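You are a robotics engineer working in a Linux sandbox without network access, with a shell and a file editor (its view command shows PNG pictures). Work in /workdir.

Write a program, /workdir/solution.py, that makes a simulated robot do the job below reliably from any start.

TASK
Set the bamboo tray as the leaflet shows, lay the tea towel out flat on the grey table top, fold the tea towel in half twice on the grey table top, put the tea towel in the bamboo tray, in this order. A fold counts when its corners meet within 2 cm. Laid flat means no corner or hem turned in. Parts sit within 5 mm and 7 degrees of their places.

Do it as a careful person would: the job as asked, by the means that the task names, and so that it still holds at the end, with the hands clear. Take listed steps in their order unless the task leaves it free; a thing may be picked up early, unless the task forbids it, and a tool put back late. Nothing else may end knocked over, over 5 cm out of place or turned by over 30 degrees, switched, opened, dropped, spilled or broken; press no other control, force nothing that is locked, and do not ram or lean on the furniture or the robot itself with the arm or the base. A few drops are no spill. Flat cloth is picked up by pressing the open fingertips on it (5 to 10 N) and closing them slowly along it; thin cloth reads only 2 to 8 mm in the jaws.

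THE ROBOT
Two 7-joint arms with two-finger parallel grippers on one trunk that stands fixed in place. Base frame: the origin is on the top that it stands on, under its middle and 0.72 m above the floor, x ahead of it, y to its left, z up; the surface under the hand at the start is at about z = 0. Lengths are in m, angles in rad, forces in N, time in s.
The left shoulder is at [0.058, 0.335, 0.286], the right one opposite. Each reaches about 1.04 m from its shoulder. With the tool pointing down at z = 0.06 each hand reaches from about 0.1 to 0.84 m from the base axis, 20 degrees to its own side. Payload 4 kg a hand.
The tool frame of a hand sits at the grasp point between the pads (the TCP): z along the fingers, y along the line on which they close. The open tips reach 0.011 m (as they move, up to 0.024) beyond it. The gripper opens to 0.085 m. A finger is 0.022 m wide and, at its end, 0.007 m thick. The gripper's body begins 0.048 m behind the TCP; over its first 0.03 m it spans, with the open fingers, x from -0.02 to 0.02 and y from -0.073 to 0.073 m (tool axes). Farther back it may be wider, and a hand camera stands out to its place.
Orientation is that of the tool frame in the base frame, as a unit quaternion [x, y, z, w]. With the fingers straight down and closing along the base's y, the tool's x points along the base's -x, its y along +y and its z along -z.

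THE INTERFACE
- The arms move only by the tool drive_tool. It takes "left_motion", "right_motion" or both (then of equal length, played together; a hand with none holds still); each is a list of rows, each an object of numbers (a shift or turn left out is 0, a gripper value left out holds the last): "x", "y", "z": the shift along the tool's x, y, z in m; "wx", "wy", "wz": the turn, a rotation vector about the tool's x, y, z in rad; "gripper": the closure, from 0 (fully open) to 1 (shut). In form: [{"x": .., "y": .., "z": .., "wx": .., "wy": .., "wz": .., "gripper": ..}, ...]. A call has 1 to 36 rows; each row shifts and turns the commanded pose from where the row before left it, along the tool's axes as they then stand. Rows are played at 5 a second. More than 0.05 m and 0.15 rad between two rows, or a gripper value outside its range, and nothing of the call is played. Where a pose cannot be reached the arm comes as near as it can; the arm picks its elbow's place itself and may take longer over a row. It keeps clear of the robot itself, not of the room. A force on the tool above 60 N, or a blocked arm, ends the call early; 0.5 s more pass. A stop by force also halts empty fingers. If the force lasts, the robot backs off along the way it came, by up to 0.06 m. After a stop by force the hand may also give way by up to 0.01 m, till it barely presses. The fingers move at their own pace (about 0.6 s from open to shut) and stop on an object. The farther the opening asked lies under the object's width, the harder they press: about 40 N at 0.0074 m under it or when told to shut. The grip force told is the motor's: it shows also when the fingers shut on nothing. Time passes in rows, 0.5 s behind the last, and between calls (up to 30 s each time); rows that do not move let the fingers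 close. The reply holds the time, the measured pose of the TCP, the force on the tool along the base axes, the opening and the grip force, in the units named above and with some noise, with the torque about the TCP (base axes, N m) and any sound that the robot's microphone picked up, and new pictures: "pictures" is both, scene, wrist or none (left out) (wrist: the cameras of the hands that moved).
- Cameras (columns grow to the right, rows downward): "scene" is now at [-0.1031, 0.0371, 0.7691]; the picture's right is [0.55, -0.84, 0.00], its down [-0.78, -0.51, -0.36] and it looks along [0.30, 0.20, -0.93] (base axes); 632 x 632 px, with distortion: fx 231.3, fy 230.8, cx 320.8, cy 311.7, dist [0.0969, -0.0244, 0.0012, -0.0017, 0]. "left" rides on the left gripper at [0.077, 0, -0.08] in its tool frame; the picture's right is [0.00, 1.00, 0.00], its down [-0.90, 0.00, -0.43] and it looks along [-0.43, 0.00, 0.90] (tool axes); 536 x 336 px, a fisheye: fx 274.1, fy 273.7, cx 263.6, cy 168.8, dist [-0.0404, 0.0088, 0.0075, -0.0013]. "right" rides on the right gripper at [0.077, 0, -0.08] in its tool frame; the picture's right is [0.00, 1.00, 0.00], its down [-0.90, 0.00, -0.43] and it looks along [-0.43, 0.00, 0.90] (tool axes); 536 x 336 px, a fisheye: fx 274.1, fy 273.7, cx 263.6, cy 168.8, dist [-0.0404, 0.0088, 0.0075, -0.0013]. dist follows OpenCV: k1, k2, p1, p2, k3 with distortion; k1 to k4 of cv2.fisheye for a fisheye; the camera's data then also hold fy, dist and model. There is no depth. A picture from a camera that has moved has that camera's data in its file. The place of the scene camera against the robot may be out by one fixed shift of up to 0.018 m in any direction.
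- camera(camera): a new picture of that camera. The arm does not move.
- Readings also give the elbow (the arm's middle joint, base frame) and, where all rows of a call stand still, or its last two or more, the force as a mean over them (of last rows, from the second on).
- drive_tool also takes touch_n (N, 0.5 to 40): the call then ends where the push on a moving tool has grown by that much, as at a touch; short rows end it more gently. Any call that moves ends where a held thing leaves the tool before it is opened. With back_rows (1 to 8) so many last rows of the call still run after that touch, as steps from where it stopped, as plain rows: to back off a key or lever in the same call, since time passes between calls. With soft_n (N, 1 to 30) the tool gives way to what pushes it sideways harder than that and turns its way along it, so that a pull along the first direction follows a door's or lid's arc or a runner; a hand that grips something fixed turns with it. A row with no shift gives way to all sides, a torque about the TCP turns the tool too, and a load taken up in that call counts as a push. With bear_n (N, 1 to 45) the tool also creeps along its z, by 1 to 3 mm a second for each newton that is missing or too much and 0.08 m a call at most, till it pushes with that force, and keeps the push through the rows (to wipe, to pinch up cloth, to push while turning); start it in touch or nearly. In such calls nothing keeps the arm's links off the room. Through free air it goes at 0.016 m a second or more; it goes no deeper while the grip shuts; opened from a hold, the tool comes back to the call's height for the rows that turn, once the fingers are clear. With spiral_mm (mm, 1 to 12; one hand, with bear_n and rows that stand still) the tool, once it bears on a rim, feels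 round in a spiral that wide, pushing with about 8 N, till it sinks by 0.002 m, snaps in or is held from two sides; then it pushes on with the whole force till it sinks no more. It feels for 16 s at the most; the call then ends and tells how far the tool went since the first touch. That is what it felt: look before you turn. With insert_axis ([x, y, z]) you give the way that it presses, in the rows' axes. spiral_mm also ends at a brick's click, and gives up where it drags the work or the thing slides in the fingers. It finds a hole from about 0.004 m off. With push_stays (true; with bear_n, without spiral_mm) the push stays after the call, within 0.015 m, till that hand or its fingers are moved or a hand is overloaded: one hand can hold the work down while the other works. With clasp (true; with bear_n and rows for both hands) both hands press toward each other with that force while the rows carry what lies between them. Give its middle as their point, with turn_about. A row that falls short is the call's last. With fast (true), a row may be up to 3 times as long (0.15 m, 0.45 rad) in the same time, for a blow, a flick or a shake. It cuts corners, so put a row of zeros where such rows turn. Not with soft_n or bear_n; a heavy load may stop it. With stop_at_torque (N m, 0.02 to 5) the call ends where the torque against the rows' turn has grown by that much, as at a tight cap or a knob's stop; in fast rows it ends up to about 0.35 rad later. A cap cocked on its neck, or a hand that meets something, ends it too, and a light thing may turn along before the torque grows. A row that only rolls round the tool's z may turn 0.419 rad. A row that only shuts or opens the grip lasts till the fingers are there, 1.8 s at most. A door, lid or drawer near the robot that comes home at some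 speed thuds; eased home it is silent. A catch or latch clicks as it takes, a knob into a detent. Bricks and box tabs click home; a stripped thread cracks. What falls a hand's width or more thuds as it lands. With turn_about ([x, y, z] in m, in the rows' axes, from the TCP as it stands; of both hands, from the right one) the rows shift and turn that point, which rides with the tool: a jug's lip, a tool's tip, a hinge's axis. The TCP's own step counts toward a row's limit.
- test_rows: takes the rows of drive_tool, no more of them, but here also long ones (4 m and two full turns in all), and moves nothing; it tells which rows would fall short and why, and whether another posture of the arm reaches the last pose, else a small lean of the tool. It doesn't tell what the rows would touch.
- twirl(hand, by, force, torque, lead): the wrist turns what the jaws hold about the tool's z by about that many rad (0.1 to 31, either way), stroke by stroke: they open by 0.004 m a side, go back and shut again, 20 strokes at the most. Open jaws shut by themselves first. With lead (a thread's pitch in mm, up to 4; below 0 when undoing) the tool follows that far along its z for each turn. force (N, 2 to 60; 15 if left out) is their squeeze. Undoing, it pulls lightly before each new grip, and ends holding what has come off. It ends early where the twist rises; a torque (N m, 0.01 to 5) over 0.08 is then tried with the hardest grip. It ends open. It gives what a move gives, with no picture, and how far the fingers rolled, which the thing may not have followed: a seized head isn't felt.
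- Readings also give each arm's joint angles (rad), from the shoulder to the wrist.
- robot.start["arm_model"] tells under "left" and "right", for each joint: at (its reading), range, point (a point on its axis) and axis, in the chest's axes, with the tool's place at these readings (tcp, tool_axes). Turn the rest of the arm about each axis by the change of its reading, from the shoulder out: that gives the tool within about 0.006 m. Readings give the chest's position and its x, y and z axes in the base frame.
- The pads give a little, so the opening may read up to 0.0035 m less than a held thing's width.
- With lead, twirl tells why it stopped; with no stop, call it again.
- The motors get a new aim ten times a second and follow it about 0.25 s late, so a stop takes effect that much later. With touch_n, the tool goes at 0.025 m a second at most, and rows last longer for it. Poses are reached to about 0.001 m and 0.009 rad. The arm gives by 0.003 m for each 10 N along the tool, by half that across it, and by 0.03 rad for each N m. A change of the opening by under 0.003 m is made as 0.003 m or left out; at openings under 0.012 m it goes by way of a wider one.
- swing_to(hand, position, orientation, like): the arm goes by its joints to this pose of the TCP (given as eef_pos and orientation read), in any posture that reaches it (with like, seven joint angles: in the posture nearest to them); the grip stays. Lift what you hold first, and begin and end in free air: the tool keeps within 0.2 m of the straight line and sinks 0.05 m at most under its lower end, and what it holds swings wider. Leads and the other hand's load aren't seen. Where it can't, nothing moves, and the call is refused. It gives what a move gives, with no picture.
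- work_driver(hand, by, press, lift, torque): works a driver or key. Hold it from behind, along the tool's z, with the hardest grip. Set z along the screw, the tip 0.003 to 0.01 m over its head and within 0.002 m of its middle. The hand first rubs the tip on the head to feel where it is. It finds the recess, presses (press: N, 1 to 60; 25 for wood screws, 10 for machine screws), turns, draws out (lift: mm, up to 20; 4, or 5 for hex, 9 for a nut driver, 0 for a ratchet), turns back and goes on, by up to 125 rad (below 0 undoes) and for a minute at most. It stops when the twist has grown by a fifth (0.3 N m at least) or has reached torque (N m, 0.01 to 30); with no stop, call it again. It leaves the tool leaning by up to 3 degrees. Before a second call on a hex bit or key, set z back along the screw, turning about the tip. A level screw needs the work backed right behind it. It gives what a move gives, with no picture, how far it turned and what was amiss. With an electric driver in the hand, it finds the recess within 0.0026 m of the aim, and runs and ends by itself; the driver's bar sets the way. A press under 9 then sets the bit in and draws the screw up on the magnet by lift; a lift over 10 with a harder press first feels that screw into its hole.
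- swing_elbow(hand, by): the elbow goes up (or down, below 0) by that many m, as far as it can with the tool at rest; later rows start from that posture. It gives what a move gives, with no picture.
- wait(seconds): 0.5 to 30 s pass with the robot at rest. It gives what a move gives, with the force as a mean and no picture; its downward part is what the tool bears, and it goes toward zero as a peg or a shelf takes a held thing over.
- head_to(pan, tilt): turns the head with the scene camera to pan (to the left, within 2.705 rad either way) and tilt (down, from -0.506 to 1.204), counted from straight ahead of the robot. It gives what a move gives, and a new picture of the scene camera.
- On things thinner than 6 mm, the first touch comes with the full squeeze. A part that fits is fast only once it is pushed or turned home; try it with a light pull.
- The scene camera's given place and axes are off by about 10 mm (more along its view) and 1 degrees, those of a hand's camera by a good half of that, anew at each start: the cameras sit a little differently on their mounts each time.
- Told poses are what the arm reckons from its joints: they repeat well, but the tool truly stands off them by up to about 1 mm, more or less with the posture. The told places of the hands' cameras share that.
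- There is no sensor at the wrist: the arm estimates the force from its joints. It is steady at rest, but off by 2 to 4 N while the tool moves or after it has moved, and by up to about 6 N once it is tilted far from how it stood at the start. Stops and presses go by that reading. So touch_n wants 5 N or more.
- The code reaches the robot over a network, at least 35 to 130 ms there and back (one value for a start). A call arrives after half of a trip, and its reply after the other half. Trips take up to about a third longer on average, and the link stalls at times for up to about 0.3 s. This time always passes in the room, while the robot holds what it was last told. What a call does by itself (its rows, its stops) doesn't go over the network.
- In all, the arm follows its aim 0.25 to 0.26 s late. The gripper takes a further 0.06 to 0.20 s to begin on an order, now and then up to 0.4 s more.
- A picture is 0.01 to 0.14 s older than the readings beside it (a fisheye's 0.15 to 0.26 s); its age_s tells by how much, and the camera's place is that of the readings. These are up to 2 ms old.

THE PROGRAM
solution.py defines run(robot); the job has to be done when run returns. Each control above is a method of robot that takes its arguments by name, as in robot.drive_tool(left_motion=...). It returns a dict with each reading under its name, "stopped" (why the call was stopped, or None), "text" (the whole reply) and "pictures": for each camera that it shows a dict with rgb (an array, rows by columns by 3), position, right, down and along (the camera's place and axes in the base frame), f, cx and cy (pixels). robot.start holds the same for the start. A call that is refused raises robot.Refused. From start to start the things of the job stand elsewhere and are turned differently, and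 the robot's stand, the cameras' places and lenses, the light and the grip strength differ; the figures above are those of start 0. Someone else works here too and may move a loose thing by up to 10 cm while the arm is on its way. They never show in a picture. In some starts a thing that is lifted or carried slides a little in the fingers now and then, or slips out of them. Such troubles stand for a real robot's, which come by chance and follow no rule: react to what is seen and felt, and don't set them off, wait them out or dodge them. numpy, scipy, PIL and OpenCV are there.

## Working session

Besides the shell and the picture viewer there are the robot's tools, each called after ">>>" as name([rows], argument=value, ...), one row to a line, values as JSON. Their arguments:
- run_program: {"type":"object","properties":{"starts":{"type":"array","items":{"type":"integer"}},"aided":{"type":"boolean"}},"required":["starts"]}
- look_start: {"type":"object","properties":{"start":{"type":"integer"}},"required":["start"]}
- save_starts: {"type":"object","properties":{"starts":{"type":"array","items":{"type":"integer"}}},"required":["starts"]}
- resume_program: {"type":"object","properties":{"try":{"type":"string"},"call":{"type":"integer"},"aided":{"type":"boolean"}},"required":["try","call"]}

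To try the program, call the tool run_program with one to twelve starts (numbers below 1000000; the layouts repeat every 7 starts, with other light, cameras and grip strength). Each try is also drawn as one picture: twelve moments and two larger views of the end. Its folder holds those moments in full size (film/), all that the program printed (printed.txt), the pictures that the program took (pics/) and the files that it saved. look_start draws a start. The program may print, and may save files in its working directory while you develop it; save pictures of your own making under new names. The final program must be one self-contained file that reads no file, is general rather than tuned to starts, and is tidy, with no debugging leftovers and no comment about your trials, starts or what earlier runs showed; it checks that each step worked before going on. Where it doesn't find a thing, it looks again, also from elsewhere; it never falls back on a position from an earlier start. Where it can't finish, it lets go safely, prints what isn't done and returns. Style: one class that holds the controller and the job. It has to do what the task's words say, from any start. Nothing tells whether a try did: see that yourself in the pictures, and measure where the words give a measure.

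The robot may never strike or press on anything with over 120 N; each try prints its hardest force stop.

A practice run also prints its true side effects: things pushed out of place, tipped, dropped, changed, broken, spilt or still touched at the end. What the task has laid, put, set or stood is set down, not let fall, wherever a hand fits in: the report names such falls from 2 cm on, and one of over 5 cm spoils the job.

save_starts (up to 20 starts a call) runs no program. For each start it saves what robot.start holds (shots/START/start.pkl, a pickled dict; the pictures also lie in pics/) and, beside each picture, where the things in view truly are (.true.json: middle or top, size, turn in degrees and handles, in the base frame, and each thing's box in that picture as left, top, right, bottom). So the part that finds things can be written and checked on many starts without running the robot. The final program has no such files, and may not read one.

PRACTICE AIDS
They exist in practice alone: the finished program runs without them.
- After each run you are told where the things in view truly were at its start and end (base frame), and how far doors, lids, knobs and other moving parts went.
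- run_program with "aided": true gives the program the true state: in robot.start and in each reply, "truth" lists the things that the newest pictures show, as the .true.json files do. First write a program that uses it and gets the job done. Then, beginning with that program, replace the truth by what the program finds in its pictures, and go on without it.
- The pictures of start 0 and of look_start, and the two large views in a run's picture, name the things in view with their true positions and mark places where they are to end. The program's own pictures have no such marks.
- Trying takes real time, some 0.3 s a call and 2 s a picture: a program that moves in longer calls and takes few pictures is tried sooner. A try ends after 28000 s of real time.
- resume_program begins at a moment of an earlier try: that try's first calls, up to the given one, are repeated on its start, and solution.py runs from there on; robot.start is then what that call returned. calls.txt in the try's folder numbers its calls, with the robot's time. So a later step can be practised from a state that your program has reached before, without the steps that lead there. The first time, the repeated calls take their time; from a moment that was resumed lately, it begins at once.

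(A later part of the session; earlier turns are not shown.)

```bash
cd /workdir && cat src/50_cloth* src/60_fold* src/80_job* src/90_run*
```

```text
    # ------------------------------------------------------------------ seeing the towel

    def towel_map(self, view, centre, half, z=0.003):
        """The table round the centre from above: its points, their redness and their brightness."""
        points = self.grid(centre, half, self.PIXEL)
        colours = np.log((self.sample(view, self.lifted(points, z)) + 10) / (self.table_colour(view) + 10))
        red = ndimage.gaussian_filter(np.minimum(colours @ [1, -2.5, 1.5], colours @ [1, -1, 0]), 0.8)
        smooth = ndimage.gaussian_filter(np.nan_to_num(red), 1)
        peaks = (smooth == ndimage.maximum_filter(smooth, 9)) & (smooth > 0.3)
        if peaks.sum() < 3:
            return None
        level = np.percentile(red[peaks & np.isfinite(red)], 70)
        weights = np.maximum(smooth - 0.45 * level, 0)
        sums = [ndimage.uniform_filter(weights * part, 7) for part in (points[..., 0], points[..., 1], 1)]
        peaks &= smooth > 0.55 * level
        towel = dict(points=points, red=red, light=colours[..., 2],
                     dots=np.column_stack([part[peaks] / sums[2][peaks] for part in sums[:2]]))
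        self.trace_stripes(towel)
        towel["lattice"] = self.lattice(towel)
        return towel

    def map_values(self, towel, layer, points):
        columns, rows = np.moveaxis((points - towel["points"][0, 0]) / self.PIXEL, -1, 0)
        return ndimage.map_coordinates(towel[layer], [rows, columns], order=1, cval=np.nan)

    def trace_stripes(self, towel):
        """Adds to the map the four stripes of each crossing, which of them end at a hem, and the towel's area."""
        dots, radii = towel["dots"], np.arange(0.0, 0.062, 0.001)
        fan = self.heading(np.radians(np.arange(0, 360, 4)))
        rays = self.map_values(towel, "red", dots[:, None, None] + fan[:, None] * radii[:, None])
        lines = np.nan_to_num(rays[..., 10:30]).clip(0, 0.2).sum(-1).reshape(-1, 2, 45).sum(1)
        first = lines.argmax(1)
        across = first[:, None] + np.arange(16, 30)
        second = first + 16 + np.take_along_axis(lines, across % 45, 1).argmax(1)
        picks = np.column_stack([first, second, first + 45, second + 45]) % 90
        ways, rays = fan[picks], np.take_along_axis(rays, picks[..., None], 1)
        limit = max(0.03, 0.5 * np.percentile(np.nan_to_num(rays[..., 20]), 65))
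        lengths = radii[np.argmax(~(rays > limit) | (radii == radii[-1]), -1)]

        ends = dots[:, None] + ways * lengths[..., None]
        patch = self.grid(np.zeros(2), 0.008, 0.004).reshape(-1, 2)
        beyond = self.map_values(towel, "red", (ends + 0.016 * ways)[:, :, None] + patch).max(-1)
        free = (lengths > 0.007) & (lengths < 0.033) & (beyond < 1.2 * limit)
        owners, outward = np.nonzero(free)[0], ways[free]
        offsets = dots[owners] - dots[owners, None]
        beside = (np.abs(np.linalg.norm(offsets, axis=-1) - self.PITCH) < 0.01) & (outward @ outward.T > 0.85) \
            & (np.abs((offsets * outward).sum(-1)) < 0.016) & (np.abs(lengths[free] - lengths[free][:, None]) < 0.008)
        hems = np.full(free.shape, -1)
        hems[free] = connected_components(beside, directed=False)[1]
        for hem in np.unique(hems[free]):
            if np.median(np.abs(lengths[hems == hem][:, None] - self.MARGINS).min(1)) > 0.003:
                hems[hems == hem] = -1

        near = np.linalg.norm(towel["points"][:, :, None] - dots, axis=-1).min(-1) < 0.06
        stripes = ndimage.binary_opening(near & (towel["red"] > limit))
        apart = ndimage.distance_transform_edt(~stripes) * self.PIXEL > 0.025
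        area = ndimage.binary_fill_holes(ndimage.distance_transform_edt(~apart) * self.PIXEL > 0.025)
        towel.update(ways=ways, lengths=lengths, hems=hems, stripes=stripes, area=area)

    def hem_points(self, towel):
        """For each stripe that ends at a hem: a point to pinch it at, the way out, and the hem's number.

        Fourth comes how many stripes show on both hems of the corner that the stripe is next to, if any;
        there the point keeps its distance from the other hem, too.
        """
        hems = towel["hems"]
        counts = np.bincount(hems.ravel() + 1)[hems + 1] * (hems >= 0)
        dots, arms = np.nonzero(counts > 1)
        ahead, beside = (towel["ways"] * ((counts > 1) * (towel["lengths"] - inset - self.deeper))[..., None]
                         for inset in (0.016, 0.022))
        points = towel["dots"][dots] + ahead[dots, arms] + beside[dots, arms - 1] + beside[dots, arms - 3]
        corners = np.minimum(counts[dots, arms], np.maximum(counts[dots, arms - 1], counts[dots, arms - 3]))
        return points, towel["ways"][dots, arms], hems[dots, arms], corners

    def crossings_beside(self, towel, hem):
        """The row of crossings next to a hem, as far as it shows, also where the hem lies on another layer."""
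        dots, ways = towel["dots"], towel["ways"]
        row = np.argwhere(towel["hems"] == hem).tolist()
        for dot, arm in row:
            for side in (1, 3):
                gaps = np.linalg.norm(dots - dots[dot] - self.PITCH * ways[dot, arm - side], axis=1)
                likeness = ways[gaps.argmin()] @ ways[dot, arm]
                beside = [gaps.argmin(), likeness.argmax()]
                if gaps.min() < 0.009 and likeness.max() > 0.96 and beside not in row:
                    row.append(beside)
        return dots[[dot for dot, _ in row]]

    def rim_points(self, towel):
        """Points a little inside the towel's outline."""
        outline = max(self.outlines(towel["area"]), key=len)
        points = towel["points"][outline[::5, 0, 1], outline[::5, 0, 0]]
        return points + (0.014 + 1.5 * self.deeper) * self.heading(self.bearing(points.mean(0) - points))

    def towel_axes(self, towel):
        """Unit vectors along the stripes: the first near the table edge's direction, the second pointing inward."""
        turns = np.exp(4j * (self.bearing(towel["ways"]) - self.edge[0]))
        return self.heading(self.edge[0] + np.angle(turns.sum()) / 4 + np.array([0, np.pi / 2]))

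    def lattice(self, towel):
        """The top layer's crossings as an array, in their order along the towel's axes; NaN where one doesn't show."""
        dots, axes = towel["dots"], self.towel_axes(towel)
        drooping = self.on_table(dots)[:, 1] < 0.002
        queue = [np.linalg.norm(dots - dots.mean(0), axis=1).argmin()]
        cells = {queue[0]: (0, 0)}
        for dot in queue:
            for step in ((1, 0), (0, 1), (-1, 0), (0, -1)):
                way = step @ axes + towel["ways"][dot, np.argmax(towel["ways"][dot] @ (step @ axes))]
                gaps = np.linalg.norm(dots - dots[dot] - self.PITCH * way / np.linalg.norm(way), axis=1)
                if gaps.min() < 0.009 and gaps.argmin() not in cells and not drooping[gaps.argmin()]:
                    cells[gaps.argmin()] = np.add(cells[dot], step)
                    queue.append(gaps.argmin())
        cells = np.array(list(cells.values()))
        lattice = np.full((*np.ptp(cells, axis=0) + 1, 2), np.nan)
        lattice[tuple((cells - cells.min(0)).T)] = dots[queue]
        return lattice

    def lattice_point(self, lattice, cell):
        """Where the cloth lies at these lattice coordinates, going by the crossings near them."""
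        cells = np.argwhere(np.isfinite(lattice[..., 0]))
        weights = 1 / (0.5 + np.linalg.norm(cells - cell, axis=1)[:, None]) ** 2
        terms = np.column_stack([np.ones(len(cells)), cells - cell])
        return np.linalg.lstsq(terms * weights, lattice[tuple(cells.T)] * weights, rcond=None)[0][0]

    def stripe_ends(self, towel, axis, end):
        """How far the stripes run on beyond the lattice's low (0) or high (1) end of this axis, in any layer."""
        rows = np.moveaxis(towel["lattice"], axis, 0)[::1 - 2 * end]
        outer, inner = (np.array([self.lattice_point(rows, (row, k)) for k in range(rows.shape[1])]) for row in (0, 1))
        ways, radii = self.heading(self.bearing(outer - inner))[:, None], np.arange(0, 0.07, 0.001)
        rays = np.max([self.map_values(towel, "red", outer[:, None] + ways * radii[:, None] + self.turned(ways, np.pi / 2) * aside)
                       for aside in np.linspace(-0.012, 0.012, 7)], axis=0)
        red = rays > 0.5 * np.nanmedian(self.map_values(towel, "red", (outer + inner) / 2))
        return radii[np.argmin(ndimage.grey_closing(red, (1, 7)) & (radii < radii[-1]), 1)]

    def margins(self, towel):
        """How far the hems lie beyond the outer crossings: for each of the towel's axes, backward and forward."""
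        return np.array([[np.median(self.stripe_ends(towel, axis, end)) for end in (0, 1)] for axis in (0, 1)])

    @staticmethod
    def face_up(margins):
        """Which face of the towel shows, 1 or -1, going by how its wide margins follow each other round it."""
        return np.sign(np.prod(np.diff(margins)))

    def towel_corners(self, towel, margins):
        """The corners of the top layer, indexed by the low (0) or high (1) end of each of the towel's axes."""
        lattice = towel["lattice"]
        cells = margins / self.PITCH * [-1, 1] + np.outer(np.subtract(lattice.shape[:2], 1), [0, 1])
        return np.array([[self.lattice_point(lattice, (x, y)) for y in cells[1]] for x in cells[0]])

    def lies_open(self, towel):
        """Whether nearly all crossings show in their lattice."""
        if towel is None:
            return False
        shown = np.isfinite(towel["lattice"][..., 0])
        return sorted(shown.shape) == sorted(self.LATTICE) and shown.sum() >= shown.size - 2

    def turned_in(self, towel):
        """How much is missing from the open towel's hems where that is most, and from each of its corners."""
        margins = self.margins(towel)
        hems = [margins[axis, end] - self.stripe_ends(towel, axis, end).min() for axis, end in np.ndindex(2, 2)]
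        hems += list(self.PITCH - margins.sum(1))
        places, steps = self.towel_corners(towel, margins), np.arange(-0.006, 0.03, 0.001)
        corners = np.zeros((2, 2))
        for ends in np.ndindex(2, 2):
            line = places[ends] + np.outer(steps, (1 - 2 * np.array(ends)) @ self.towel_axes(towel))
            light, red = (self.map_values(towel, layer, line) for layer in ("light", "red"))
            bare = (np.abs(light[4:] - light[:-4]) < 0.06) & (red[4:] < 0.15) & (steps[4:] < steps[-1])
            corners[ends] = steps[4 + bare.argmin()]
        self.note('missing',np.array(hems)*1e3,corners.ravel()*1e3)
        return max(hems), corners

    def towel_bounds(self, towel):
        """The towel's axes, and the least and the greatest coordinates along them that any layer reaches."""
        axes = self.towel_axes(towel)
        return axes, *np.percentile(towel["points"][towel["stripes"]] @ axes.T, (0.2, 99.8), axis=0)

    def stick_out(self, towel, margins, ends):
        """How far lower layers stand out beyond the top layer's corner at these ends of the towel's axes."""
        ways = self.towel_axes(towel) * (2 * np.array(ends) - 1)[:, None]
        places = towel["points"][towel["stripes"]] @ ways.T
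        near = np.linalg.norm(places - places[places.sum(1).argmax()], axis=1) < 0.06
        gaps = np.percentile(places[near], 99, axis=0) - ways @ self.towel_corners(towel, margins)[ends]
        # The lattice may have run on over a lower layer, by a whole pitch.
        return np.linalg.norm(np.maximum((gaps + 0.012) % self.PITCH - 0.012, 0))

    def is_folded(self, towel, size, margins, corners, allowed, slack):
        """Whether the folded towel has this size, and its layers meet at these corners."""
        if towel is None or min(towel["lattice"].shape[:2]) < 3:
            return False
        _, low, high = self.towel_bounds(towel)
        gap = max(self.stick_out(towel, np.array(margins), ends) for ends in corners)
        self.note('X folded', np.round((high - low - size) * 1e3), np.round(gap * 1e3), towel['lattice'].shape[:2])
        return np.abs(high - low - size).max() < 0.016 + slack and gap < allowed + slack

    # ------------------------------------------------------------------ folding the towel

    def fold_lengthwise(self, towel, margins):
        """Lifts the towel's long middle line with both hands till the halves hang together, and lays them down turned.

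        Hanging skews the weave toward the corners with equal margins; the pinch is set askew to make up for that.
        """
        right, left = self.towel_corners(towel, margins).mean(1)
        middle, direction, span = (left + right) / 2, self.bearing(left - right), np.linalg.norm(left - right) - 0.06
        middle, direction = middle + 0.0057 * self.heading(direction + np.pi / 2), direction + 0.008
        skew = -0.38 * self.face_up(margins)
        if not self.pinch(self.pair(middle, 0.024, direction, span, skew), [0.055, 0.055]):
            return False
        self.follow_pairs(self.pair(middle, 0.19, direction, span, 0), step=0.02)
        self.follow_pairs(self.pair(self.spot(0.26, 0.18), 0.19, self.edge[0] + np.pi / 4, span, 0), step=0.025)
        way = [(0.23, 0.19), (0.23, 0.158), (0.17, 0.135), (0.11, 0.11), (0.04, 0.065), (0, 0.034)]
        return self.sweep(self.spot(0.398, 0.19), self.edge[0] + np.pi / 2, span, 0, -1, way, ahead=0.014, higher=0.018)

    def tipped(self, point, z, way, lean):
        """A pose for the right hand, tipped by lean degrees along the way, with the fingers closing along it."""
        return self.pose(point, z, self.bearing(way) - np.pi / 2, np.radians(lean) * way)

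    def grip_overhang(self, point, way, opening):
        """Grips all layers where the towel stands out over the table's edge, on the line through this point.

        The lower fingertip feels for the edge and stays close to it while the fingers shut, to scoop up what droops.
        """
        def at(tips, z, lean, width):
            reach = self.tip_reach(width) * np.sin(np.radians(lean)) - width / 2 * np.cos(np.radians(lean))
            return self.tipped(self.at_edge(point, way, tips - reach), z, way, lean)

        self.rise("right", 0.12)
        self.move("right", at(-0.09, 0.12, 45, opening), at(-0.05, 0.015, 78, opening), opening=opening)
        z = max(0.0065, opening / 2 - 0.0195)
        self.move("right", at(-0.003, z, 78, opening), step=0.012)
        self.move("right", at(0.007, z, 78, opening), step=0.002, touch_n=7)
        felt = self.on_table(self.here("right"))[1] - self.on_table(at(0, z, 78, opening))[1]
        self.note('felt',felt)
        tips = min(felt, 0.0015) - 0.002
        self.move("right", at(tips, z, 78, opening))
        self.move("right", at(tips, 0.0065, 78, 0), step=0.0015, opening=0, gradually=True)
        self.set_opening(["right"], 0)
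        if self.has_cloth("right"):
            self.move("right", self.raised(self.here("right"), 0.012))
            return True
        self.set_opening(["right"], opening)
        self.move("right", at(-0.05, 0.012, 78, opening), at(-0.09, 0.12, 45, opening))
        return False

    def at_edge(self, point, way, inward):
        """The point, moved along the way till it is so far in from the table's edge."""
        return point + way * (inward - self.on_table(point)[1]) / (way @ self.heading(self.edge[0] + np.pi / 2))

    def fold_crosswise(self, strip, margins):
        """Draws the strip's end a little over the table's edge, grips it there and takes it to the other end."""
        overhang, inset = 0.02, 0.058
        for _ in range(3):
            across, lengthwise = self.towel_axes(strip)
            near, far = self.strip_corners(strip, margins)
            end, yaw = near + inset * across, self.bearing(-lengthwise)
            start, goal = (self.pose(place + 0.012 * across + 0.06 * lengthwise, 0, yaw)
                           for place in (end, self.at_edge(end, lengthwise, -overhang)))
            self.slide(start, [goal], 4)
            strip = self.see_towel()
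            if strip is None or min(strip["lattice"].shape[:2]) < 3:
                return
            near, far = self.strip_corners(strip, margins)
            lengthwise = self.heading(self.bearing(far - near))
            across = self.turned(lengthwise, -np.pi / 2)
            end = near + inset * across
            self.note('cross',self.on_table(near),self.on_table(far),self.on_table(end))
            if abs(self.on_table(end)[1] + overhang) < 0.006 and self.grip_overhang(end, lengthwise, 0.05):
                break
        else:
            return
        start = self.here("right")[:2]
        goal = far + (inset - 0.0015) * across - (0.035 + (start - near) @ lengthwise) * lengthwise
        way = [(0.05, 0.04, 55), (0.22, 0.08, 15), (0.42, 0.125, -10), (0.64, 0.165, -15), (0.87, 0.125, -15),
               (0.96, 0.07, -10), (1, 0.037, 0)]
        self.move("right", *(self.tipped(start + part * (goal - start), z, lengthwise, lean) for part, z, lean in way), step=0.02)
        self.comb_out(["right"], lengthwise)

    def strip_corners(self, strip, margins):
        """The open corners of the once folded towel, as if its near end didn't droop over the table's edge."""
        unseen = (max(self.LATTICE) - strip["lattice"].shape[1]) * self.PITCH
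        return self.towel_corners(strip, margins + [[0, 0], [unseen, 0]])[0]

    def stow(self, packet):
        """Turns the packet's open end over the table's edge, grips it there and draws it into the tray's recess."""
        self.find_tray()
        self.park("left")
        inward = self.heading(self.edge[0] + np.pi / 2)
        axes, low, high = self.towel_bounds(packet)
        half, middle = (high - low)[1] / 2, (low + high) / 2 @ axes
        goal = self.spot(0.27, half - 0.028)
        way = [self.pose(middle, 0, self.bearing(-axes[1])), self.pose((middle + goal) / 2, 0, self.edge[0])]
        for _ in range(3):
            way += [self.pose(goal + back * inward, 0, self.bearing(inward)) for back in (0.035, 0)]
            self.slide(way[0], way[1:], 4)
            packet = self.see_towel()
            if packet is None:
                return
            (across, lengthwise), low, high = self.towel_bounds(packet)
            self.note('stow',self.on_table(low[1]*lengthwise+high[0]*across),high-low)
            self.mark('TURNED')
            if self.grip_overhang((high[0] - 0.048) * across + low[1] * lengthwise, lengthwise, 0.06):
                break
            way = [self.pose((low + high)[0] / 2 * across + (high[1] - half) * lengthwise, 0, self.bearing(lengthwise))]
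        else:
            return
        start = self.here("right")[:2]
        way = self.heading(self.tray[2])
        line = [(0.115, 0.23, 65), (0.105, 0.175, 65), (0.045, 0.16, 65), (-0.035, 0.105, 62), (-0.063, 0.07, 55),
                (-0.086, 0.04, 45)]
        line = [self.tipped(self.on_tray(self.RECESS + [x, -0.015]), z, way, lean) for x, z, lean in line]
        halfway = self.heading(self.bearing(way + lengthwise))
        if self.move("right", self.tipped(start + 0.015 * lengthwise, 0.08, lengthwise, 70),
                     self.tipped(start + 0.085 * lengthwise, 0.19, lengthwise, 65),
                     self.tipped(self.on_tray(self.RECESS - [0.185, 0.03]), 0.23, halfway, 65), line[0]):
            self.move("right", *line[1:], step=0.02)
        self.let_go(["right"], 0.025)

    def see_recess(self):
        """The map of the tray's recess, or None unless the towel lies all inside the tray."""
        middle = self.on_tray(self.RECESS)
        self.rise("right", 0.2)
        self.move("right", self.viewpoint("right", self.lifted(middle, 0), 0.28, self.tray[2]), opening=0.085)
        towel = self.towel_map(self.look("right"), middle, 0.24, 0.012)
        if towel is None or not towel["stripes"].any():
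            return None
        places = np.abs(self.turned(towel["points"][towel["stripes"]] - self.tray[:2], -self.tray[2]))
        self.note('recess',self.TRAY-np.percentile(places, 99.8, axis=0))
        return towel if np.all(np.percentile(places, 99.8, axis=0) < self.TRAY) else None

    def fold_and_stow(self, slack):
        """Takes the towel through all its steps; False as soon as its layers miss each other."""
        for _ in range(4):
            towel = self.spread_towel()
            margins = self.margins(towel)
            self.mark('FLAT')
            if self.fold_lengthwise(towel, margins):
                break
        (near, far), (back, front) = margins
        width, length = self.PITCH * np.sort(self.LATTICE)
        strip, margins = self.see_towel(), np.array([[front, back], [near, far]])
        self.mark('FOLD1')
        if not self.is_folded(strip, (width / 2, length), margins, [(0, 0), (0, 1)], 0.011, slack):
            return False
        self.fold_crosswise(strip, margins)
        packet = self.see_towel()
        self.mark('FOLD2')
        if not self.is_folded(packet, (width / 2, length / 2), [[back], [near]], [(0, 1)], 0.0155, slack):
            return False
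        self.stow(packet)
        packet = self.see_recess()
        self.mark('STOWED')
        return self.is_folded(packet, (length / 2, width / 2), [[near], [back]], [(0, 0)], 0.0135, slack)

    # ------------------------------------------------------------------ the job

    def survey(self):
        """Finds the table's edge and the tray, and calibrates both hand cameras on the tray."""
        view = self.look("scene")
        if not (self.spot_tray(view) and self.spot_edge(view)):
            raise RuntimeError("the tray or the table's edge was not found")
        self.move("left", self.raised(self.here("left"), 0.05), self.reachable("left", self.over(0.82, 0.36, 0.34)))
        self.calibrate("right", [(-0.1, 0.02, 0.18, -1.6), (0.04, 0.12, 0.13, -0.8), (-0.09, 0.12, 0.13, 0),
                                 (0.02, 0.1, 0.13, 0.9), (-0.14, 0.18, 0.2, 1.7)])
        self.move("right", self.over(0.02, -0.08, 0.3, -45))
        self.calibrate("left", [(0.0, 0.0, 0.18, 1.7), (0.08, 0.11, 0.11, 1.0), (-0.02, 0.11, 0.11, 0),
                                (0.12, 0.04, 0.16, -1.2), (-0.06, 0.11, 0.11, -2.2), (-0.14, 0.08, 0.18, -3.0)])
        self.note('CAL',self.tray,self.mounts['left'],self.mounts['right'])

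    def set_tray(self):
        self.search_parts("cup", self.spot(0.3, 0.14))
        for name in self.PARTS:
            self.set_part(name)

    def clear_table(self):
        """Measures the table's edge and slides the empty board out of the way."""
        self.move("left", self.raised(self.here("left"), 0.05), self.reachable("left", self.over(0.75, 0.33, 0.3)))
        views = [self.look_at("right", self.lifted(self.spot(along, 0.08), 0), 0.22, self.edge[0] + 1.5) for along in (0.2, 0.4)]
        if not self.fit_edge(views):
            raise RuntimeError("the table's edge could not be measured")
        self.board_home = self.board = self.find_board(self.spot(0.28, 0.14))
        self.move_board(np.r_[self.spot(-0.01, 0.125), self.edge[0]])

    def put_board_back(self):
        if self.board_home is not None:
            self.rise("right", 0.2)
            self.board = self.find_board(self.board)
            self.move_board(self.board_home)

    def put_away_towel(self):
        """Spreads, folds and stows the towel; where a step has gone wrong, it begins anew."""
        for slack in (0, 0.001, 0.002, 0.004, 0.008):
            self.draw_out(self.search_towel())
            self.held = [self.here("left")[:2]]
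            if self.fold_and_stow(slack):
                return
        raise RuntimeError("the tea towel could not be folded neatly and stowed")

    def check_tray(self):
        """Makes sure that the parts still stand in their places."""
        self.park("right")
        self.rise("left", 0.2)
        self.find_tray()
        middle = self.lifted(self.on_tray(self.WELLS.mean(0)), 0.05)
        views = [self.look_at("left", middle, 0.2, self.tray[2] + turn) for turn in (-1.2, 0.3)]
        for name in ("lid", "bowl", "jar", "timer"):
            if self.part_near(views, name, self.seat_of(name), 0.012) is None:
                raise RuntimeError(f"the {name} no longer stands in its place")

    def stand_down(self):
        """Sets down whatever the hands still hold, and takes them out of the way."""
        for hand in HANDS:
            if self.state[hand + "_grip_force"] > 10 and self.width(hand) > 0.0012:
                pose = self.here(hand)
                self.move(hand, self.pose(pose, 0.02, pose[3], pose[4:]), step=0.005, touch_n=6)
                self.let_go([hand], min(self.width(hand) + 0.03, 0.085))
        if self.edge is not None:
            self.park(*HANDS)

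    def attempt(self, undone, *steps):
        """Takes these steps in turn; where one fails, it says what is left undone, and lets go."""
        try:
            for step in steps:
                step()
        except (RuntimeError, self.robot.Refused) as trouble:
            print(f"Not done: {undone} ({trouble}).")
            self.stand_down()
            return False
        return True

    def do_job(self):
        if self.attempt("the tray is not set, nor the tea towel folded and put in it", self.survey, self.set_tray):
            self.robot.towel = True
            self.attempt("the tea towel is not folded and in the tray", self.clear_table, self.put_away_towel)
            self.attempt("the parts board is not back in its place", self.put_board_back)
            self.attempt("the tray is no longer set", self.check_tray, self.stand_down)


def run(robot):
    TeaTrayJob(robot).do_job()
```

```bash
cd /workdir && cat src/30_tray* src/35_rings* src/40_board*
```

```text
    # ------------------------------------------------------------------ the tray

    def on_tray(self, points, tray=None):
        tray = self.tray if tray is None else tray
        return tray[:2] + self.turned(points, tray[2])

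    def spot_tray(self, view):
        """Finds the tray roughly by its colour, and its end with the wells by their shade."""
        points = self.grid(np.array([0.65, 0.3]), 0.55, 0.003)
        warmth = self.warmth(self.sample(view, self.lifted(points, 0.012)))
        for least in (0.15, 0.09, 0.05):
            tray = self.best_rectangle(warmth - np.nanpercentile(warmth, 30) > least, points, self.TRAY)
            if tray is not None:
                break
        else:
            return False

        def likeness(candidate):
            if self.tray is not None:
                return np.cos(candidate[2] - self.tray[2])
            return sum(self.ring_scores([view], self.on_tray(well, candidate), 0.012, self.BLOCK, [radius])[1].max()
                       for well, radius in zip(self.WELLS, self.WELL_RADII))

        self.tray = max((tray, tray + [0, 0, np.pi]), key=likeness)
        return True

    def tray_edges(self, view, reach, wells):
        """Edges of the tray's outline and of the given wells: tray points, normals, camera rays and weights."""
        position, axes = self.camera_frame(view)
        eye = self.turned(position[:2] - self.tray[:2], -self.tray[2])
        features = []
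        for normal in self.heading(np.arange(4) * np.pi / 2):
            side = normal * self.TRAY + np.outer(np.linspace(-0.9, 0.9, 25), self.turned(normal, np.pi / 2) * self.TRAY)
            top = np.where(side[:, 1] > 0.07, self.BLOCK, self.RIM) * ((eye - side) @ normal < 0)
            features.append((side, top, np.tile(normal, (25, 1)), lambda colours: -self.warmth(colours), 0.15))
        circle = self.heading(np.arange(40) * np.pi / 20)
        for well in wells:
            features.append((self.WELLS[well] + self.WELL_RADII[well] * circle, self.BLOCK, circle, self.brightness, 1))
        edges = []
        for points, z, normals, shade, weight in features:
            found, clear = self.edge_points(view, shade, self.lifted(self.on_tray(points), z),
                                            self.turned(normals, self.tray[2]), reach)
            weights = weight / np.linalg.norm(found - position, axis=1)
            edges.append(np.column_stack([self.lifted(points, z), normals, (found - position) @ axes, weights])[clear])
        return np.split(np.vstack(edges), [3, 5, 8], axis=1)

    def fit_tray(self, views, wells, calibrate=False):
        """Fits the tray's place, and if asked the camera's mount, to its edges; False if they don't agree."""
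        camera = views[0]["camera"]

        def misses(values, edges):
            parts = []
            for view, (points, normals, rays, weights) in zip(views, edges):
                position, axes = self.camera_frame(view, values[3:] if calibrate else None)
                rays = rays @ axes.T
                found = position[:2] + rays[:, :2] * (points[:, 2:] - position[2]) / rays[:, 2:]
                offsets = self.turned(found - values[:2], -values[2]) - points[:, :2]
                parts.append((offsets * normals).sum(1) * weights[:, 0])
            return np.concatenate(parts + [0.05 * values[3:]])

        for reach in (0.025, 0.012, 0.006, 0.004, 0.003):
            edges = [self.tray_edges(view, reach, wells if reach < 0.01 else ()) for view in views]
            if sum(len(points) for points, *_ in edges) < 25 * len(views):
                return False
            fit = least_squares(misses, np.r_[self.tray, self.mounts[camera] if calibrate else []], args=(edges,),
                                loss="soft_l1", f_scale=reach / 5)
            self.tray = fit.x[:3]
            if calibrate:
                self.mounts[camera] = fit.x[3:]
        return np.median(np.abs(fit.fun)) < 0.003

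    def calibrate(self, hand, sights):
        """Finds how the hand's camera sits on its mount, from views of the empty wells."""
        for _ in range(3):
            self.swing(hand, self.viewpoint(hand, self.lifted(self.tray[:2], 0), 0.28, self.tray[2] - 0.3))
            if self.spot_tray(self.look(hand)):
                views = [self.look_at(hand, self.lifted(self.on_tray(target), self.BLOCK), distance, self.tray[2] + yaw)
                         for *target, distance, yaw in sights]
                if self.fit_tray(views, range(4), calibrate=True):
                    return
            self.mounts[hand] = np.zeros(6)
            self.spot_tray(self.look("scene"))
        raise RuntimeError("the tray's wells could not be measured")

    def find_tray(self, wells=()):
        """Finds the tray anew from above."""
        for distance, turn in ((0.22, -1.2), (0.32, -0.3), (0.32, 1.0), (0.32, -2.0)):
            view = self.look_at("left", self.lifted(self.on_tray([0, 0.02]), 0), distance, self.edge[0] + turn)
            if self.spot_tray(view) and self.fit_tray([view], wells):
                return
        raise RuntimeError("the tray was not found")

    # ------------------------------------------------------------------ round parts

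    def ring_scores(self, views, centre, reach, z, radii, tint=None):
        """Points round the centre, and for each how well circles about it at height z follow edges in all views."""
        pitch = 0.001
        margin = round(max(radii) / pitch) + 4
        points = self.grid(centre, reach + margin * pitch, pitch)
        offsets = self.grid(np.zeros(2), margin * pitch, pitch)
        ring = sum(np.exp(-0.5 * ((np.linalg.norm(offsets, axis=-1) - radius) / (0.8 * pitch)) ** 2) for radius in radii)
        ring = (ring / ring.sum()).astype(np.float32)
        kernels = np.moveaxis(self.heading(2 * self.bearing(offsets)), -1, 0).astype(np.float32) * ring
        total, seen = 0, 0
        for view in views:
            colours = np.log(self.sample(view, self.lifted(points, z)) + 15)
            if tint is not None:
                colours = (colours @ np.float32(tint))[..., None]
            gx, gy = (ndimage.gaussian_filter(colours, (0.8, 0.8, 0), order=order) for order in ((0, 1, 0), (1, 0, 0)))
            energy = (gx * gx + gy * gy).sum(-1)
            strongest = ndimage.maximum_filter(np.nan_to_num(energy), 5)
            weight = 1 / (strongest + 0.03 * np.sqrt(strongest) + 1e-6)
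            for part, kernel in zip((gx * gx - gy * gy, 2 * gx * gy), kernels):
                total = total + cv2.filter2D(np.nan_to_num(part.sum(-1) * weight), -1, kernel)
            seen = seen + cv2.filter2D(np.isfinite(energy).astype(np.float32), -1, ring)
        inner = np.s_[margin:-margin, margin:-margin]
        return points[inner], (total / np.maximum(seen, 0.6 * len(views)))[inner]

    @staticmethod
    def peak(points, scores):
        """The place and the height of the highest score."""
        top = points.reshape(-1, 2)[scores.argmax()]
        weights = np.maximum(scores - 0.8 * scores.max(), 0) * (np.linalg.norm(points - top, axis=-1) < 0.003) + 1e-12
        return np.average(points, (0, 1), np.dstack([weights] * 2)), scores.max()

    def part_scores(self, views, name, foot, reach):
        part = self.PARTS[name]
        return self.ring_scores(views, foot, reach, foot[2] + part["rim"], part["rings"], part.get("tint"))

    def part_near(self, views, name, foot, reach=0.008):
        """Where the part's foot stands if that is close to the given place, else None."""
        place, score = self.peak(*self.part_scores(views, name, foot, reach))
        self.note('near',name,place-foot[:2],score)
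        return np.r_[place, foot[2]] if score > 0.22 and np.abs(place - foot[:2]).max() < reach - 0.002 else None

    def seat_of(self, name):
        part = self.PARTS[name]
        return np.r_[self.on_tray(self.WELLS[part["well"]]), part["seat"]]

    def free_wells(self):
        return [well for well in range(4) if all(self.PARTS[name]["well"] != well for name in self.placed)]

    def standing(self):
        """The foot of each part that is known to stand somewhere."""
        return {**self.loose, **{name: self.seat_of(name) for name in self.placed}}

    def find_parts(self, target, wanted):
        """Looks round the target from three sides for the parts that are not yet placed, the plainest first."""
        yaw = self.bearing(target - self.foot("left"))
        views = [self.look_at("left", self.lifted(target, 0.03), 0.24, yaw + turn) for turn in (1.4, 0, -1.4)]
        self.loose = {}
        for name in ("lid", "timer", "cup", "bowl", "jar", "infuser"):
            if name in self.placed:
                continue
            finds = []
            for z in (0.0, self.FLOOR):
                points, scores = self.part_scores(views, name, self.lifted(target, z), 0.2)
                for other, foot in self.standing().items():
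                    apart = self.PARTS[name]["rings"][0] + self.PARTS[other]["rings"][0] - 0.012
                    scores[np.linalg.norm(points - foot[:2], axis=-1) < apart] = 0
                place, score = self.peak(points, scores)
                finds.append((score, *place, z))
            self.note('find',name,*max(finds))
            if max(finds)[0] > 0.25:
                self.loose[name] = np.array(max(finds)[1:])
        return wanted in self.loose

    def search_parts(self, wanted, last_seen):
        """Finds the part: near where it was last seen, else anywhere on the free table."""
        others = [self.spot(along, inward) for along, inward in ((0.3, 0.14), (0.55, 0.2), (0.2, 0.3), (0.45, 0.3))]
        if not any(self.find_parts(target[:2], wanted) for target in [last_seen] + others):
            raise RuntimeError(f"the {wanted} was not found standing on the table")

    def hand_points(self, pose, width):
        """Points on the fingers, the gripper's body and its camera."""
        gap, tip = width / 2, self.tip_reach(width)
        slices = [(0.011, gap, tip), (0.011, gap + 0.007, tip), (0.011, gap + 0.016, tip - 0.038),
                  (0.02, 0.6 * gap + 0.042, -0.042), (0.02, 0.073, -0.05), (0.035, 0.035, -0.05), (0.035, 0, -0.05)]
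        points = [[x, y, z] for half, out, z in slices for x in (-half, 0, half) for y in (-out, out)]
        points += [[x, y, -0.065] for x in (0.055, 0.08, 0.1) for y in (-0.022, 0, 0.022)]
        return pose[:3] + np.array(points) @ self.tool_axes(pose).T

    def clearance(self, points, but=()):
        """The least gap between the points and the tray's rim or a standing part."""
        inside = np.abs(self.turned(points[:, :2] - self.tray[:2], -self.tray[2])) - self.TRAY
        gaps = [np.maximum(np.abs(inside.max(1) + 0.005) - 0.005, points[:, 2] - self.RIM)]
        for name, foot in self.standing().items():
            if name not in but:
                part = self.PARTS[name]
                apart = np.linalg.norm(points[:, :2] - foot[:2], axis=1)
                for radius, top in ((part["rings"][0], part["rim"] + 0.002), (part["grip"] / 2, part["height"])):
                    gaps.append(np.maximum(apart - radius, points[:, 2] - foot[2] - top))
        return np.min(gaps)

    def roomy_yaw(self, tcp, width, liked, but=()):
        """The yaw near the liked one that leaves the left hand the most room at this place."""
        def merit(turn):
            pose = self.pose(tcp, tcp[2], liked + turn)
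            twist = abs(self.wrap(pose[3] - self.outward("left", pose)))
            return min(self.clearance(self.hand_points(pose, width), but), 0.012) - 0.002 * abs(turn) - (twist > 2.7)

        return liked + max(np.radians(np.arange(-180, 180, 10)), key=merit)

    def carrying_height(self, start, end):
        """How high a carried part's foot has to be to pass from start to end."""
        way = np.linspace(start[:2], end[:2], 40)
        tops = [foot[2] + self.PARTS[other]["height"] for other, foot in self.standing().items()
                if np.linalg.norm(way - foot[:2], axis=1).min() < self.PARTS[other]["rings"][0] + 0.05]
        return max(tops + [self.RIM]) + 0.02

    def rise(self, hand, z):
        pose = self.here(hand)
        self.move(hand, self.reachable(hand, self.pose(pose, max(z, pose[2]), pose[3], pose[4:])), step=0.03)

    def pick_part(self, name):
        """Grips the part where it stands; gives its foot's place in the tool's axes, or None if it isn't held."""
        part, foot = self.PARTS[name], self.loose.pop(name)
        opening = min(0.085, part["grip"] + 0.024)
        above = part["height"] - part["depth"] + self.tip_reach(part["grip"])
        yaw = self.roomy_yaw(foot + above * UP, opening, self.tray[2] - 0.5)
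        hover = self.pose(foot[:2] - 0.012 * self.heading(yaw), max(0.11, foot[2] + part["height"] + 0.055), yaw)
        self.rise("left", 0.15)
        self.move("left", self.pose(hover, 0.15, yaw), hover, opening=opening)
        foot = self.part_near([self.look("left")], name, foot)
        if foot is None:
            return None
        self.move("left", self.pose(foot, hover[2] - 0.012, yaw))
        if not self.move("left", self.pose(foot, foot[2] + above, yaw), step=0.005, touch_n=7):
            return None
        self.set_opening(["left"], 0, rows=4)
        if not self.holds(name):
            self.set_opening(["left"], opening, rows=2)
            return None
        pose = self.here("left")
        return (foot - pose[:3]) @ self.tool_axes(pose) * [1, 0, 1]

    def holds(self, name):
        return abs(self.width("left") - self.PARTS[name]["grip"]) < 0.004

    def carry(self, held, yaw, *feet, **options):
        """Takes the foot of the held part through these places."""
        axes = self.tool_axes(self.pose((0, 0), 0, yaw))
        return self.move("left", *(np.r_[foot - axes @ held, yaw, 0, 0] for foot in feet), **options)

    def lower(self, held, yaw, foot):
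        """Lowers the held part toward this place till it touches; gives how far above the place that was."""
        self.carry(held, yaw, foot - 0.006 * UP, step=0.002, touch_n=5)
        return self.here("left")[2] - held[2] - foot[2]

    def mouth_for(self, view, name):
        """Where the part is to enter its well or vessel, if that shows where it is expected."""
        part, seat = self.PARTS[name], self.seat_of(name)
        if "into" in part:
            foot = self.part_near([view], part["into"], self.seat_of(part["into"]))
            if foot is None:
                return None
            return np.r_[foot[:2] + np.clip(seat - foot, -0.001, 0.001)[:2], foot[2] + self.PARTS[part["into"]]["height"]]
        place, score = self.peak(*self.ring_scores([view], seat, 0.008, self.BLOCK, [self.WELL_RADII[part["well"]]]))
        self.note('well',name,place-seat[:2],score)
        return np.r_[place, self.BLOCK] if score > 0.3 and np.abs(place - seat[:2]).max() < 0.006 else None

    def place_part(self, name, held):
        """Carries the held part to its seat and lets it go there; False if it was lost or would not go in."""
        part = self.PARTS[name]
        below = [other for other in self.placed if self.PARTS[other]["well"] == part["well"]]
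        top = max([self.RIM] + [self.PARTS[other]["seat"] + self.PARTS[other]["height"] for other in below])
        for _ in range(3):
            seat = self.seat_of(name)
            yaw = self.roomy_yaw(seat + held[2] * UP, part["grip"] + 0.02, self.tray[2], below)
            beside = self.on_tray(self.WELLS[part["well"]] - [0.01, 0.085])
            high = max(self.carrying_height(self.here("left"), beside), top + 0.02)
            self.rise("left", high + held[2])
            self.carry(held, yaw, self.lifted(beside, high), self.lifted(beside, top + 0.02), step=0.03)
            if not self.holds(name):
                return False
            mouth = self.mouth_for(self.look("left"), name)
            if mouth is not None:
                break
            self.find_tray()
        else:
            return False
        self.carry(held, yaw, self.lifted(mouth[:2], top + 0.02), mouth + 0.014 * UP, step=0.02)
        if not self.holds(name):
            return False
        allowed = 0.0035
        short = self.lower(held, yaw, self.lifted(mouth[:2], seat[2]))
        self.note('short',name,short)
        if allowed < short < mouth[2] - seat[2] + 0.006 and self.holds(name):
            self.drive({"left": [{}, {}]}, bear_n=8, spiral_mm=3)
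            short = self.here("left")[2] - held[2] - seat[2]
            self.note('short',name,short,self.state['stopped'] or '')
        if not (-0.004 < short < allowed and self.holds(name)):
            return False
        self.set_opening(["left"], part["grip"] + 0.02, rows=3)
        return True

    def set_aside(self, name, held):
        """Stands the held part on the flat floor of the tray's recess, where it can be gripped anew."""
        yaw, spot = self.here("left")[3], self.lifted(self.on_tray(self.RECESS), self.FLOOR)
        high = self.carrying_height(self.here("left"), spot)
        self.rise("left", high + held[2])
        self.carry(held, yaw, self.lifted(spot[:2], high), spot + 0.02 * UP, step=0.03)
        if self.holds(name):
            self.lower(held, yaw, spot - 0.006 * UP)
        self.set_opening(["left"], self.PARTS[name]["grip"] + 0.02, rows=3)

    def is_seated(self, name):
        """Looks at the part from close above, and at the tray from afar; a part beside its seat counts as loose."""
        part, seat, yaw = self.PARTS[name], self.seat_of(name), self.here("left")[3]
        high = max(0.135, seat[2] + part["height"] + 0.06)
        self.rise("left", high)
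        for turn in (0, 1.5):
            facing = yaw - turn * np.sign(self.wrap(yaw - self.outward("left", self.here("left"))))
            self.move("left", self.pose(seat[:2] - 0.012 * self.heading(facing), high, facing), opening=0.085)
            view = self.look("left")
            self.find_tray([well for well in self.free_wells() if well != part["well"]])
            seat = self.seat_of(name)
            foot = self.part_near([view], name, seat, 0.014)
            if foot is not None:
                self.loose[name] = foot
                if np.linalg.norm(foot - seat) < (0.0045 if "into" in part else 0.0036):
                    return True
        return False

    def set_part(self, name):
        """Sets the part in its place; one that has once gone astray may lean, and is first stood on a flat floor."""
        last_seen, astray = self.spot(0.3, 0.14), False
        for _ in range(8):
            if name not in self.loose:
                self.rise("left", 0.18)
                self.search_parts(name, last_seen)
            last_seen = self.loose[name]
            held = self.pick_part(name)
            if held is None:
                continue
            may_lean = astray and np.linalg.norm(last_seen[:2] - self.on_tray(self.RECESS)) > 0.04
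            if not may_lean and self.place_part(name, held):
                if self.is_seated(name):
                    self.placed.append(name)
                    del self.loose[name]
                    return
                last_seen = self.seat_of(name)
            else:
                if self.holds(name):
                    self.set_aside(name, held)
                last_seen = self.here("left")
                self.rise("left", 0.18)
                self.set_opening(["left"], 0.085)
            astray = True
        raise RuntimeError(f"the {name} could not be set in its place")

    def note(self, *a):
        log('NOTE', *[x if isinstance(x, str) else r3(x, 4) for x in a])

    def mark(self, tag):
        mark(self, tag)

    # ------------------------------------------------------------------ the parts board

    def slide(self, start, way, force):
        """Sets the right hand's open fingertips on something flat and takes it along through the way's poses."""
        self.move("right", self.raised(start, 0.1), self.raised(start, 0.04), opening=0.085)
        self.move("right", start, step=0.004, touch_n=5)
        self.drive({"right": [{}, {}]}, bear_n=force)
        z = self.here("right")[2]
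        self.move("right", *(self.pose(pose, z, pose[3]) for pose in way), step=0.02, bear_n=force)
        self.rise("right", 0.07)

    def find_board(self, expected):
        """The middle and turn of the empty board, which is darker and browner than the table."""
        for distance, turn in ((0.25, -1.4), (0.33, -0.6), (0.33, 0.6)):
            target = self.spot(max(self.on_table(expected)[0], 0.12), 0.14)
            view = self.look_at("right", self.lifted(target, 0), distance, self.edge[0] + turn)
            points = self.grid(target, 0.36, 0.002)
            colours = self.sample(view, self.lifted(points, self.FLOOR))
            warmth = self.warmth(colours) - self.warmth(self.table_colour(view))
            board = self.best_rectangle((warmth > 0.045) & (warmth < 0.16), points, self.BOARD)
            if board is not None:
                return np.r_[board[:2], self.edge[0] + self.wrap(2 * (board[2] - self.edge[0])) / 2]
        raise RuntimeError("the parts board was not found")

    def move_board(self, goal):
        """Slides the board to the goal (x, y, yaw), by its end that is farther from the robot."""
        for _ in range(4):
            start, end = (self.pose(place[:2] + 0.07 * self.heading(place[2]), 0, place[2]) for place in (self.board, goal))
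            self.slide(start, [end], 12)
            self.board = self.find_board(goal)
            self.note('board',self.board,goal)
            if np.linalg.norm(self.board[:2] - goal[:2]) < 0.02 and abs(self.board[2] - goal[2]) < 0.2:
                return
        raise RuntimeError("the parts board could not be slid")
```

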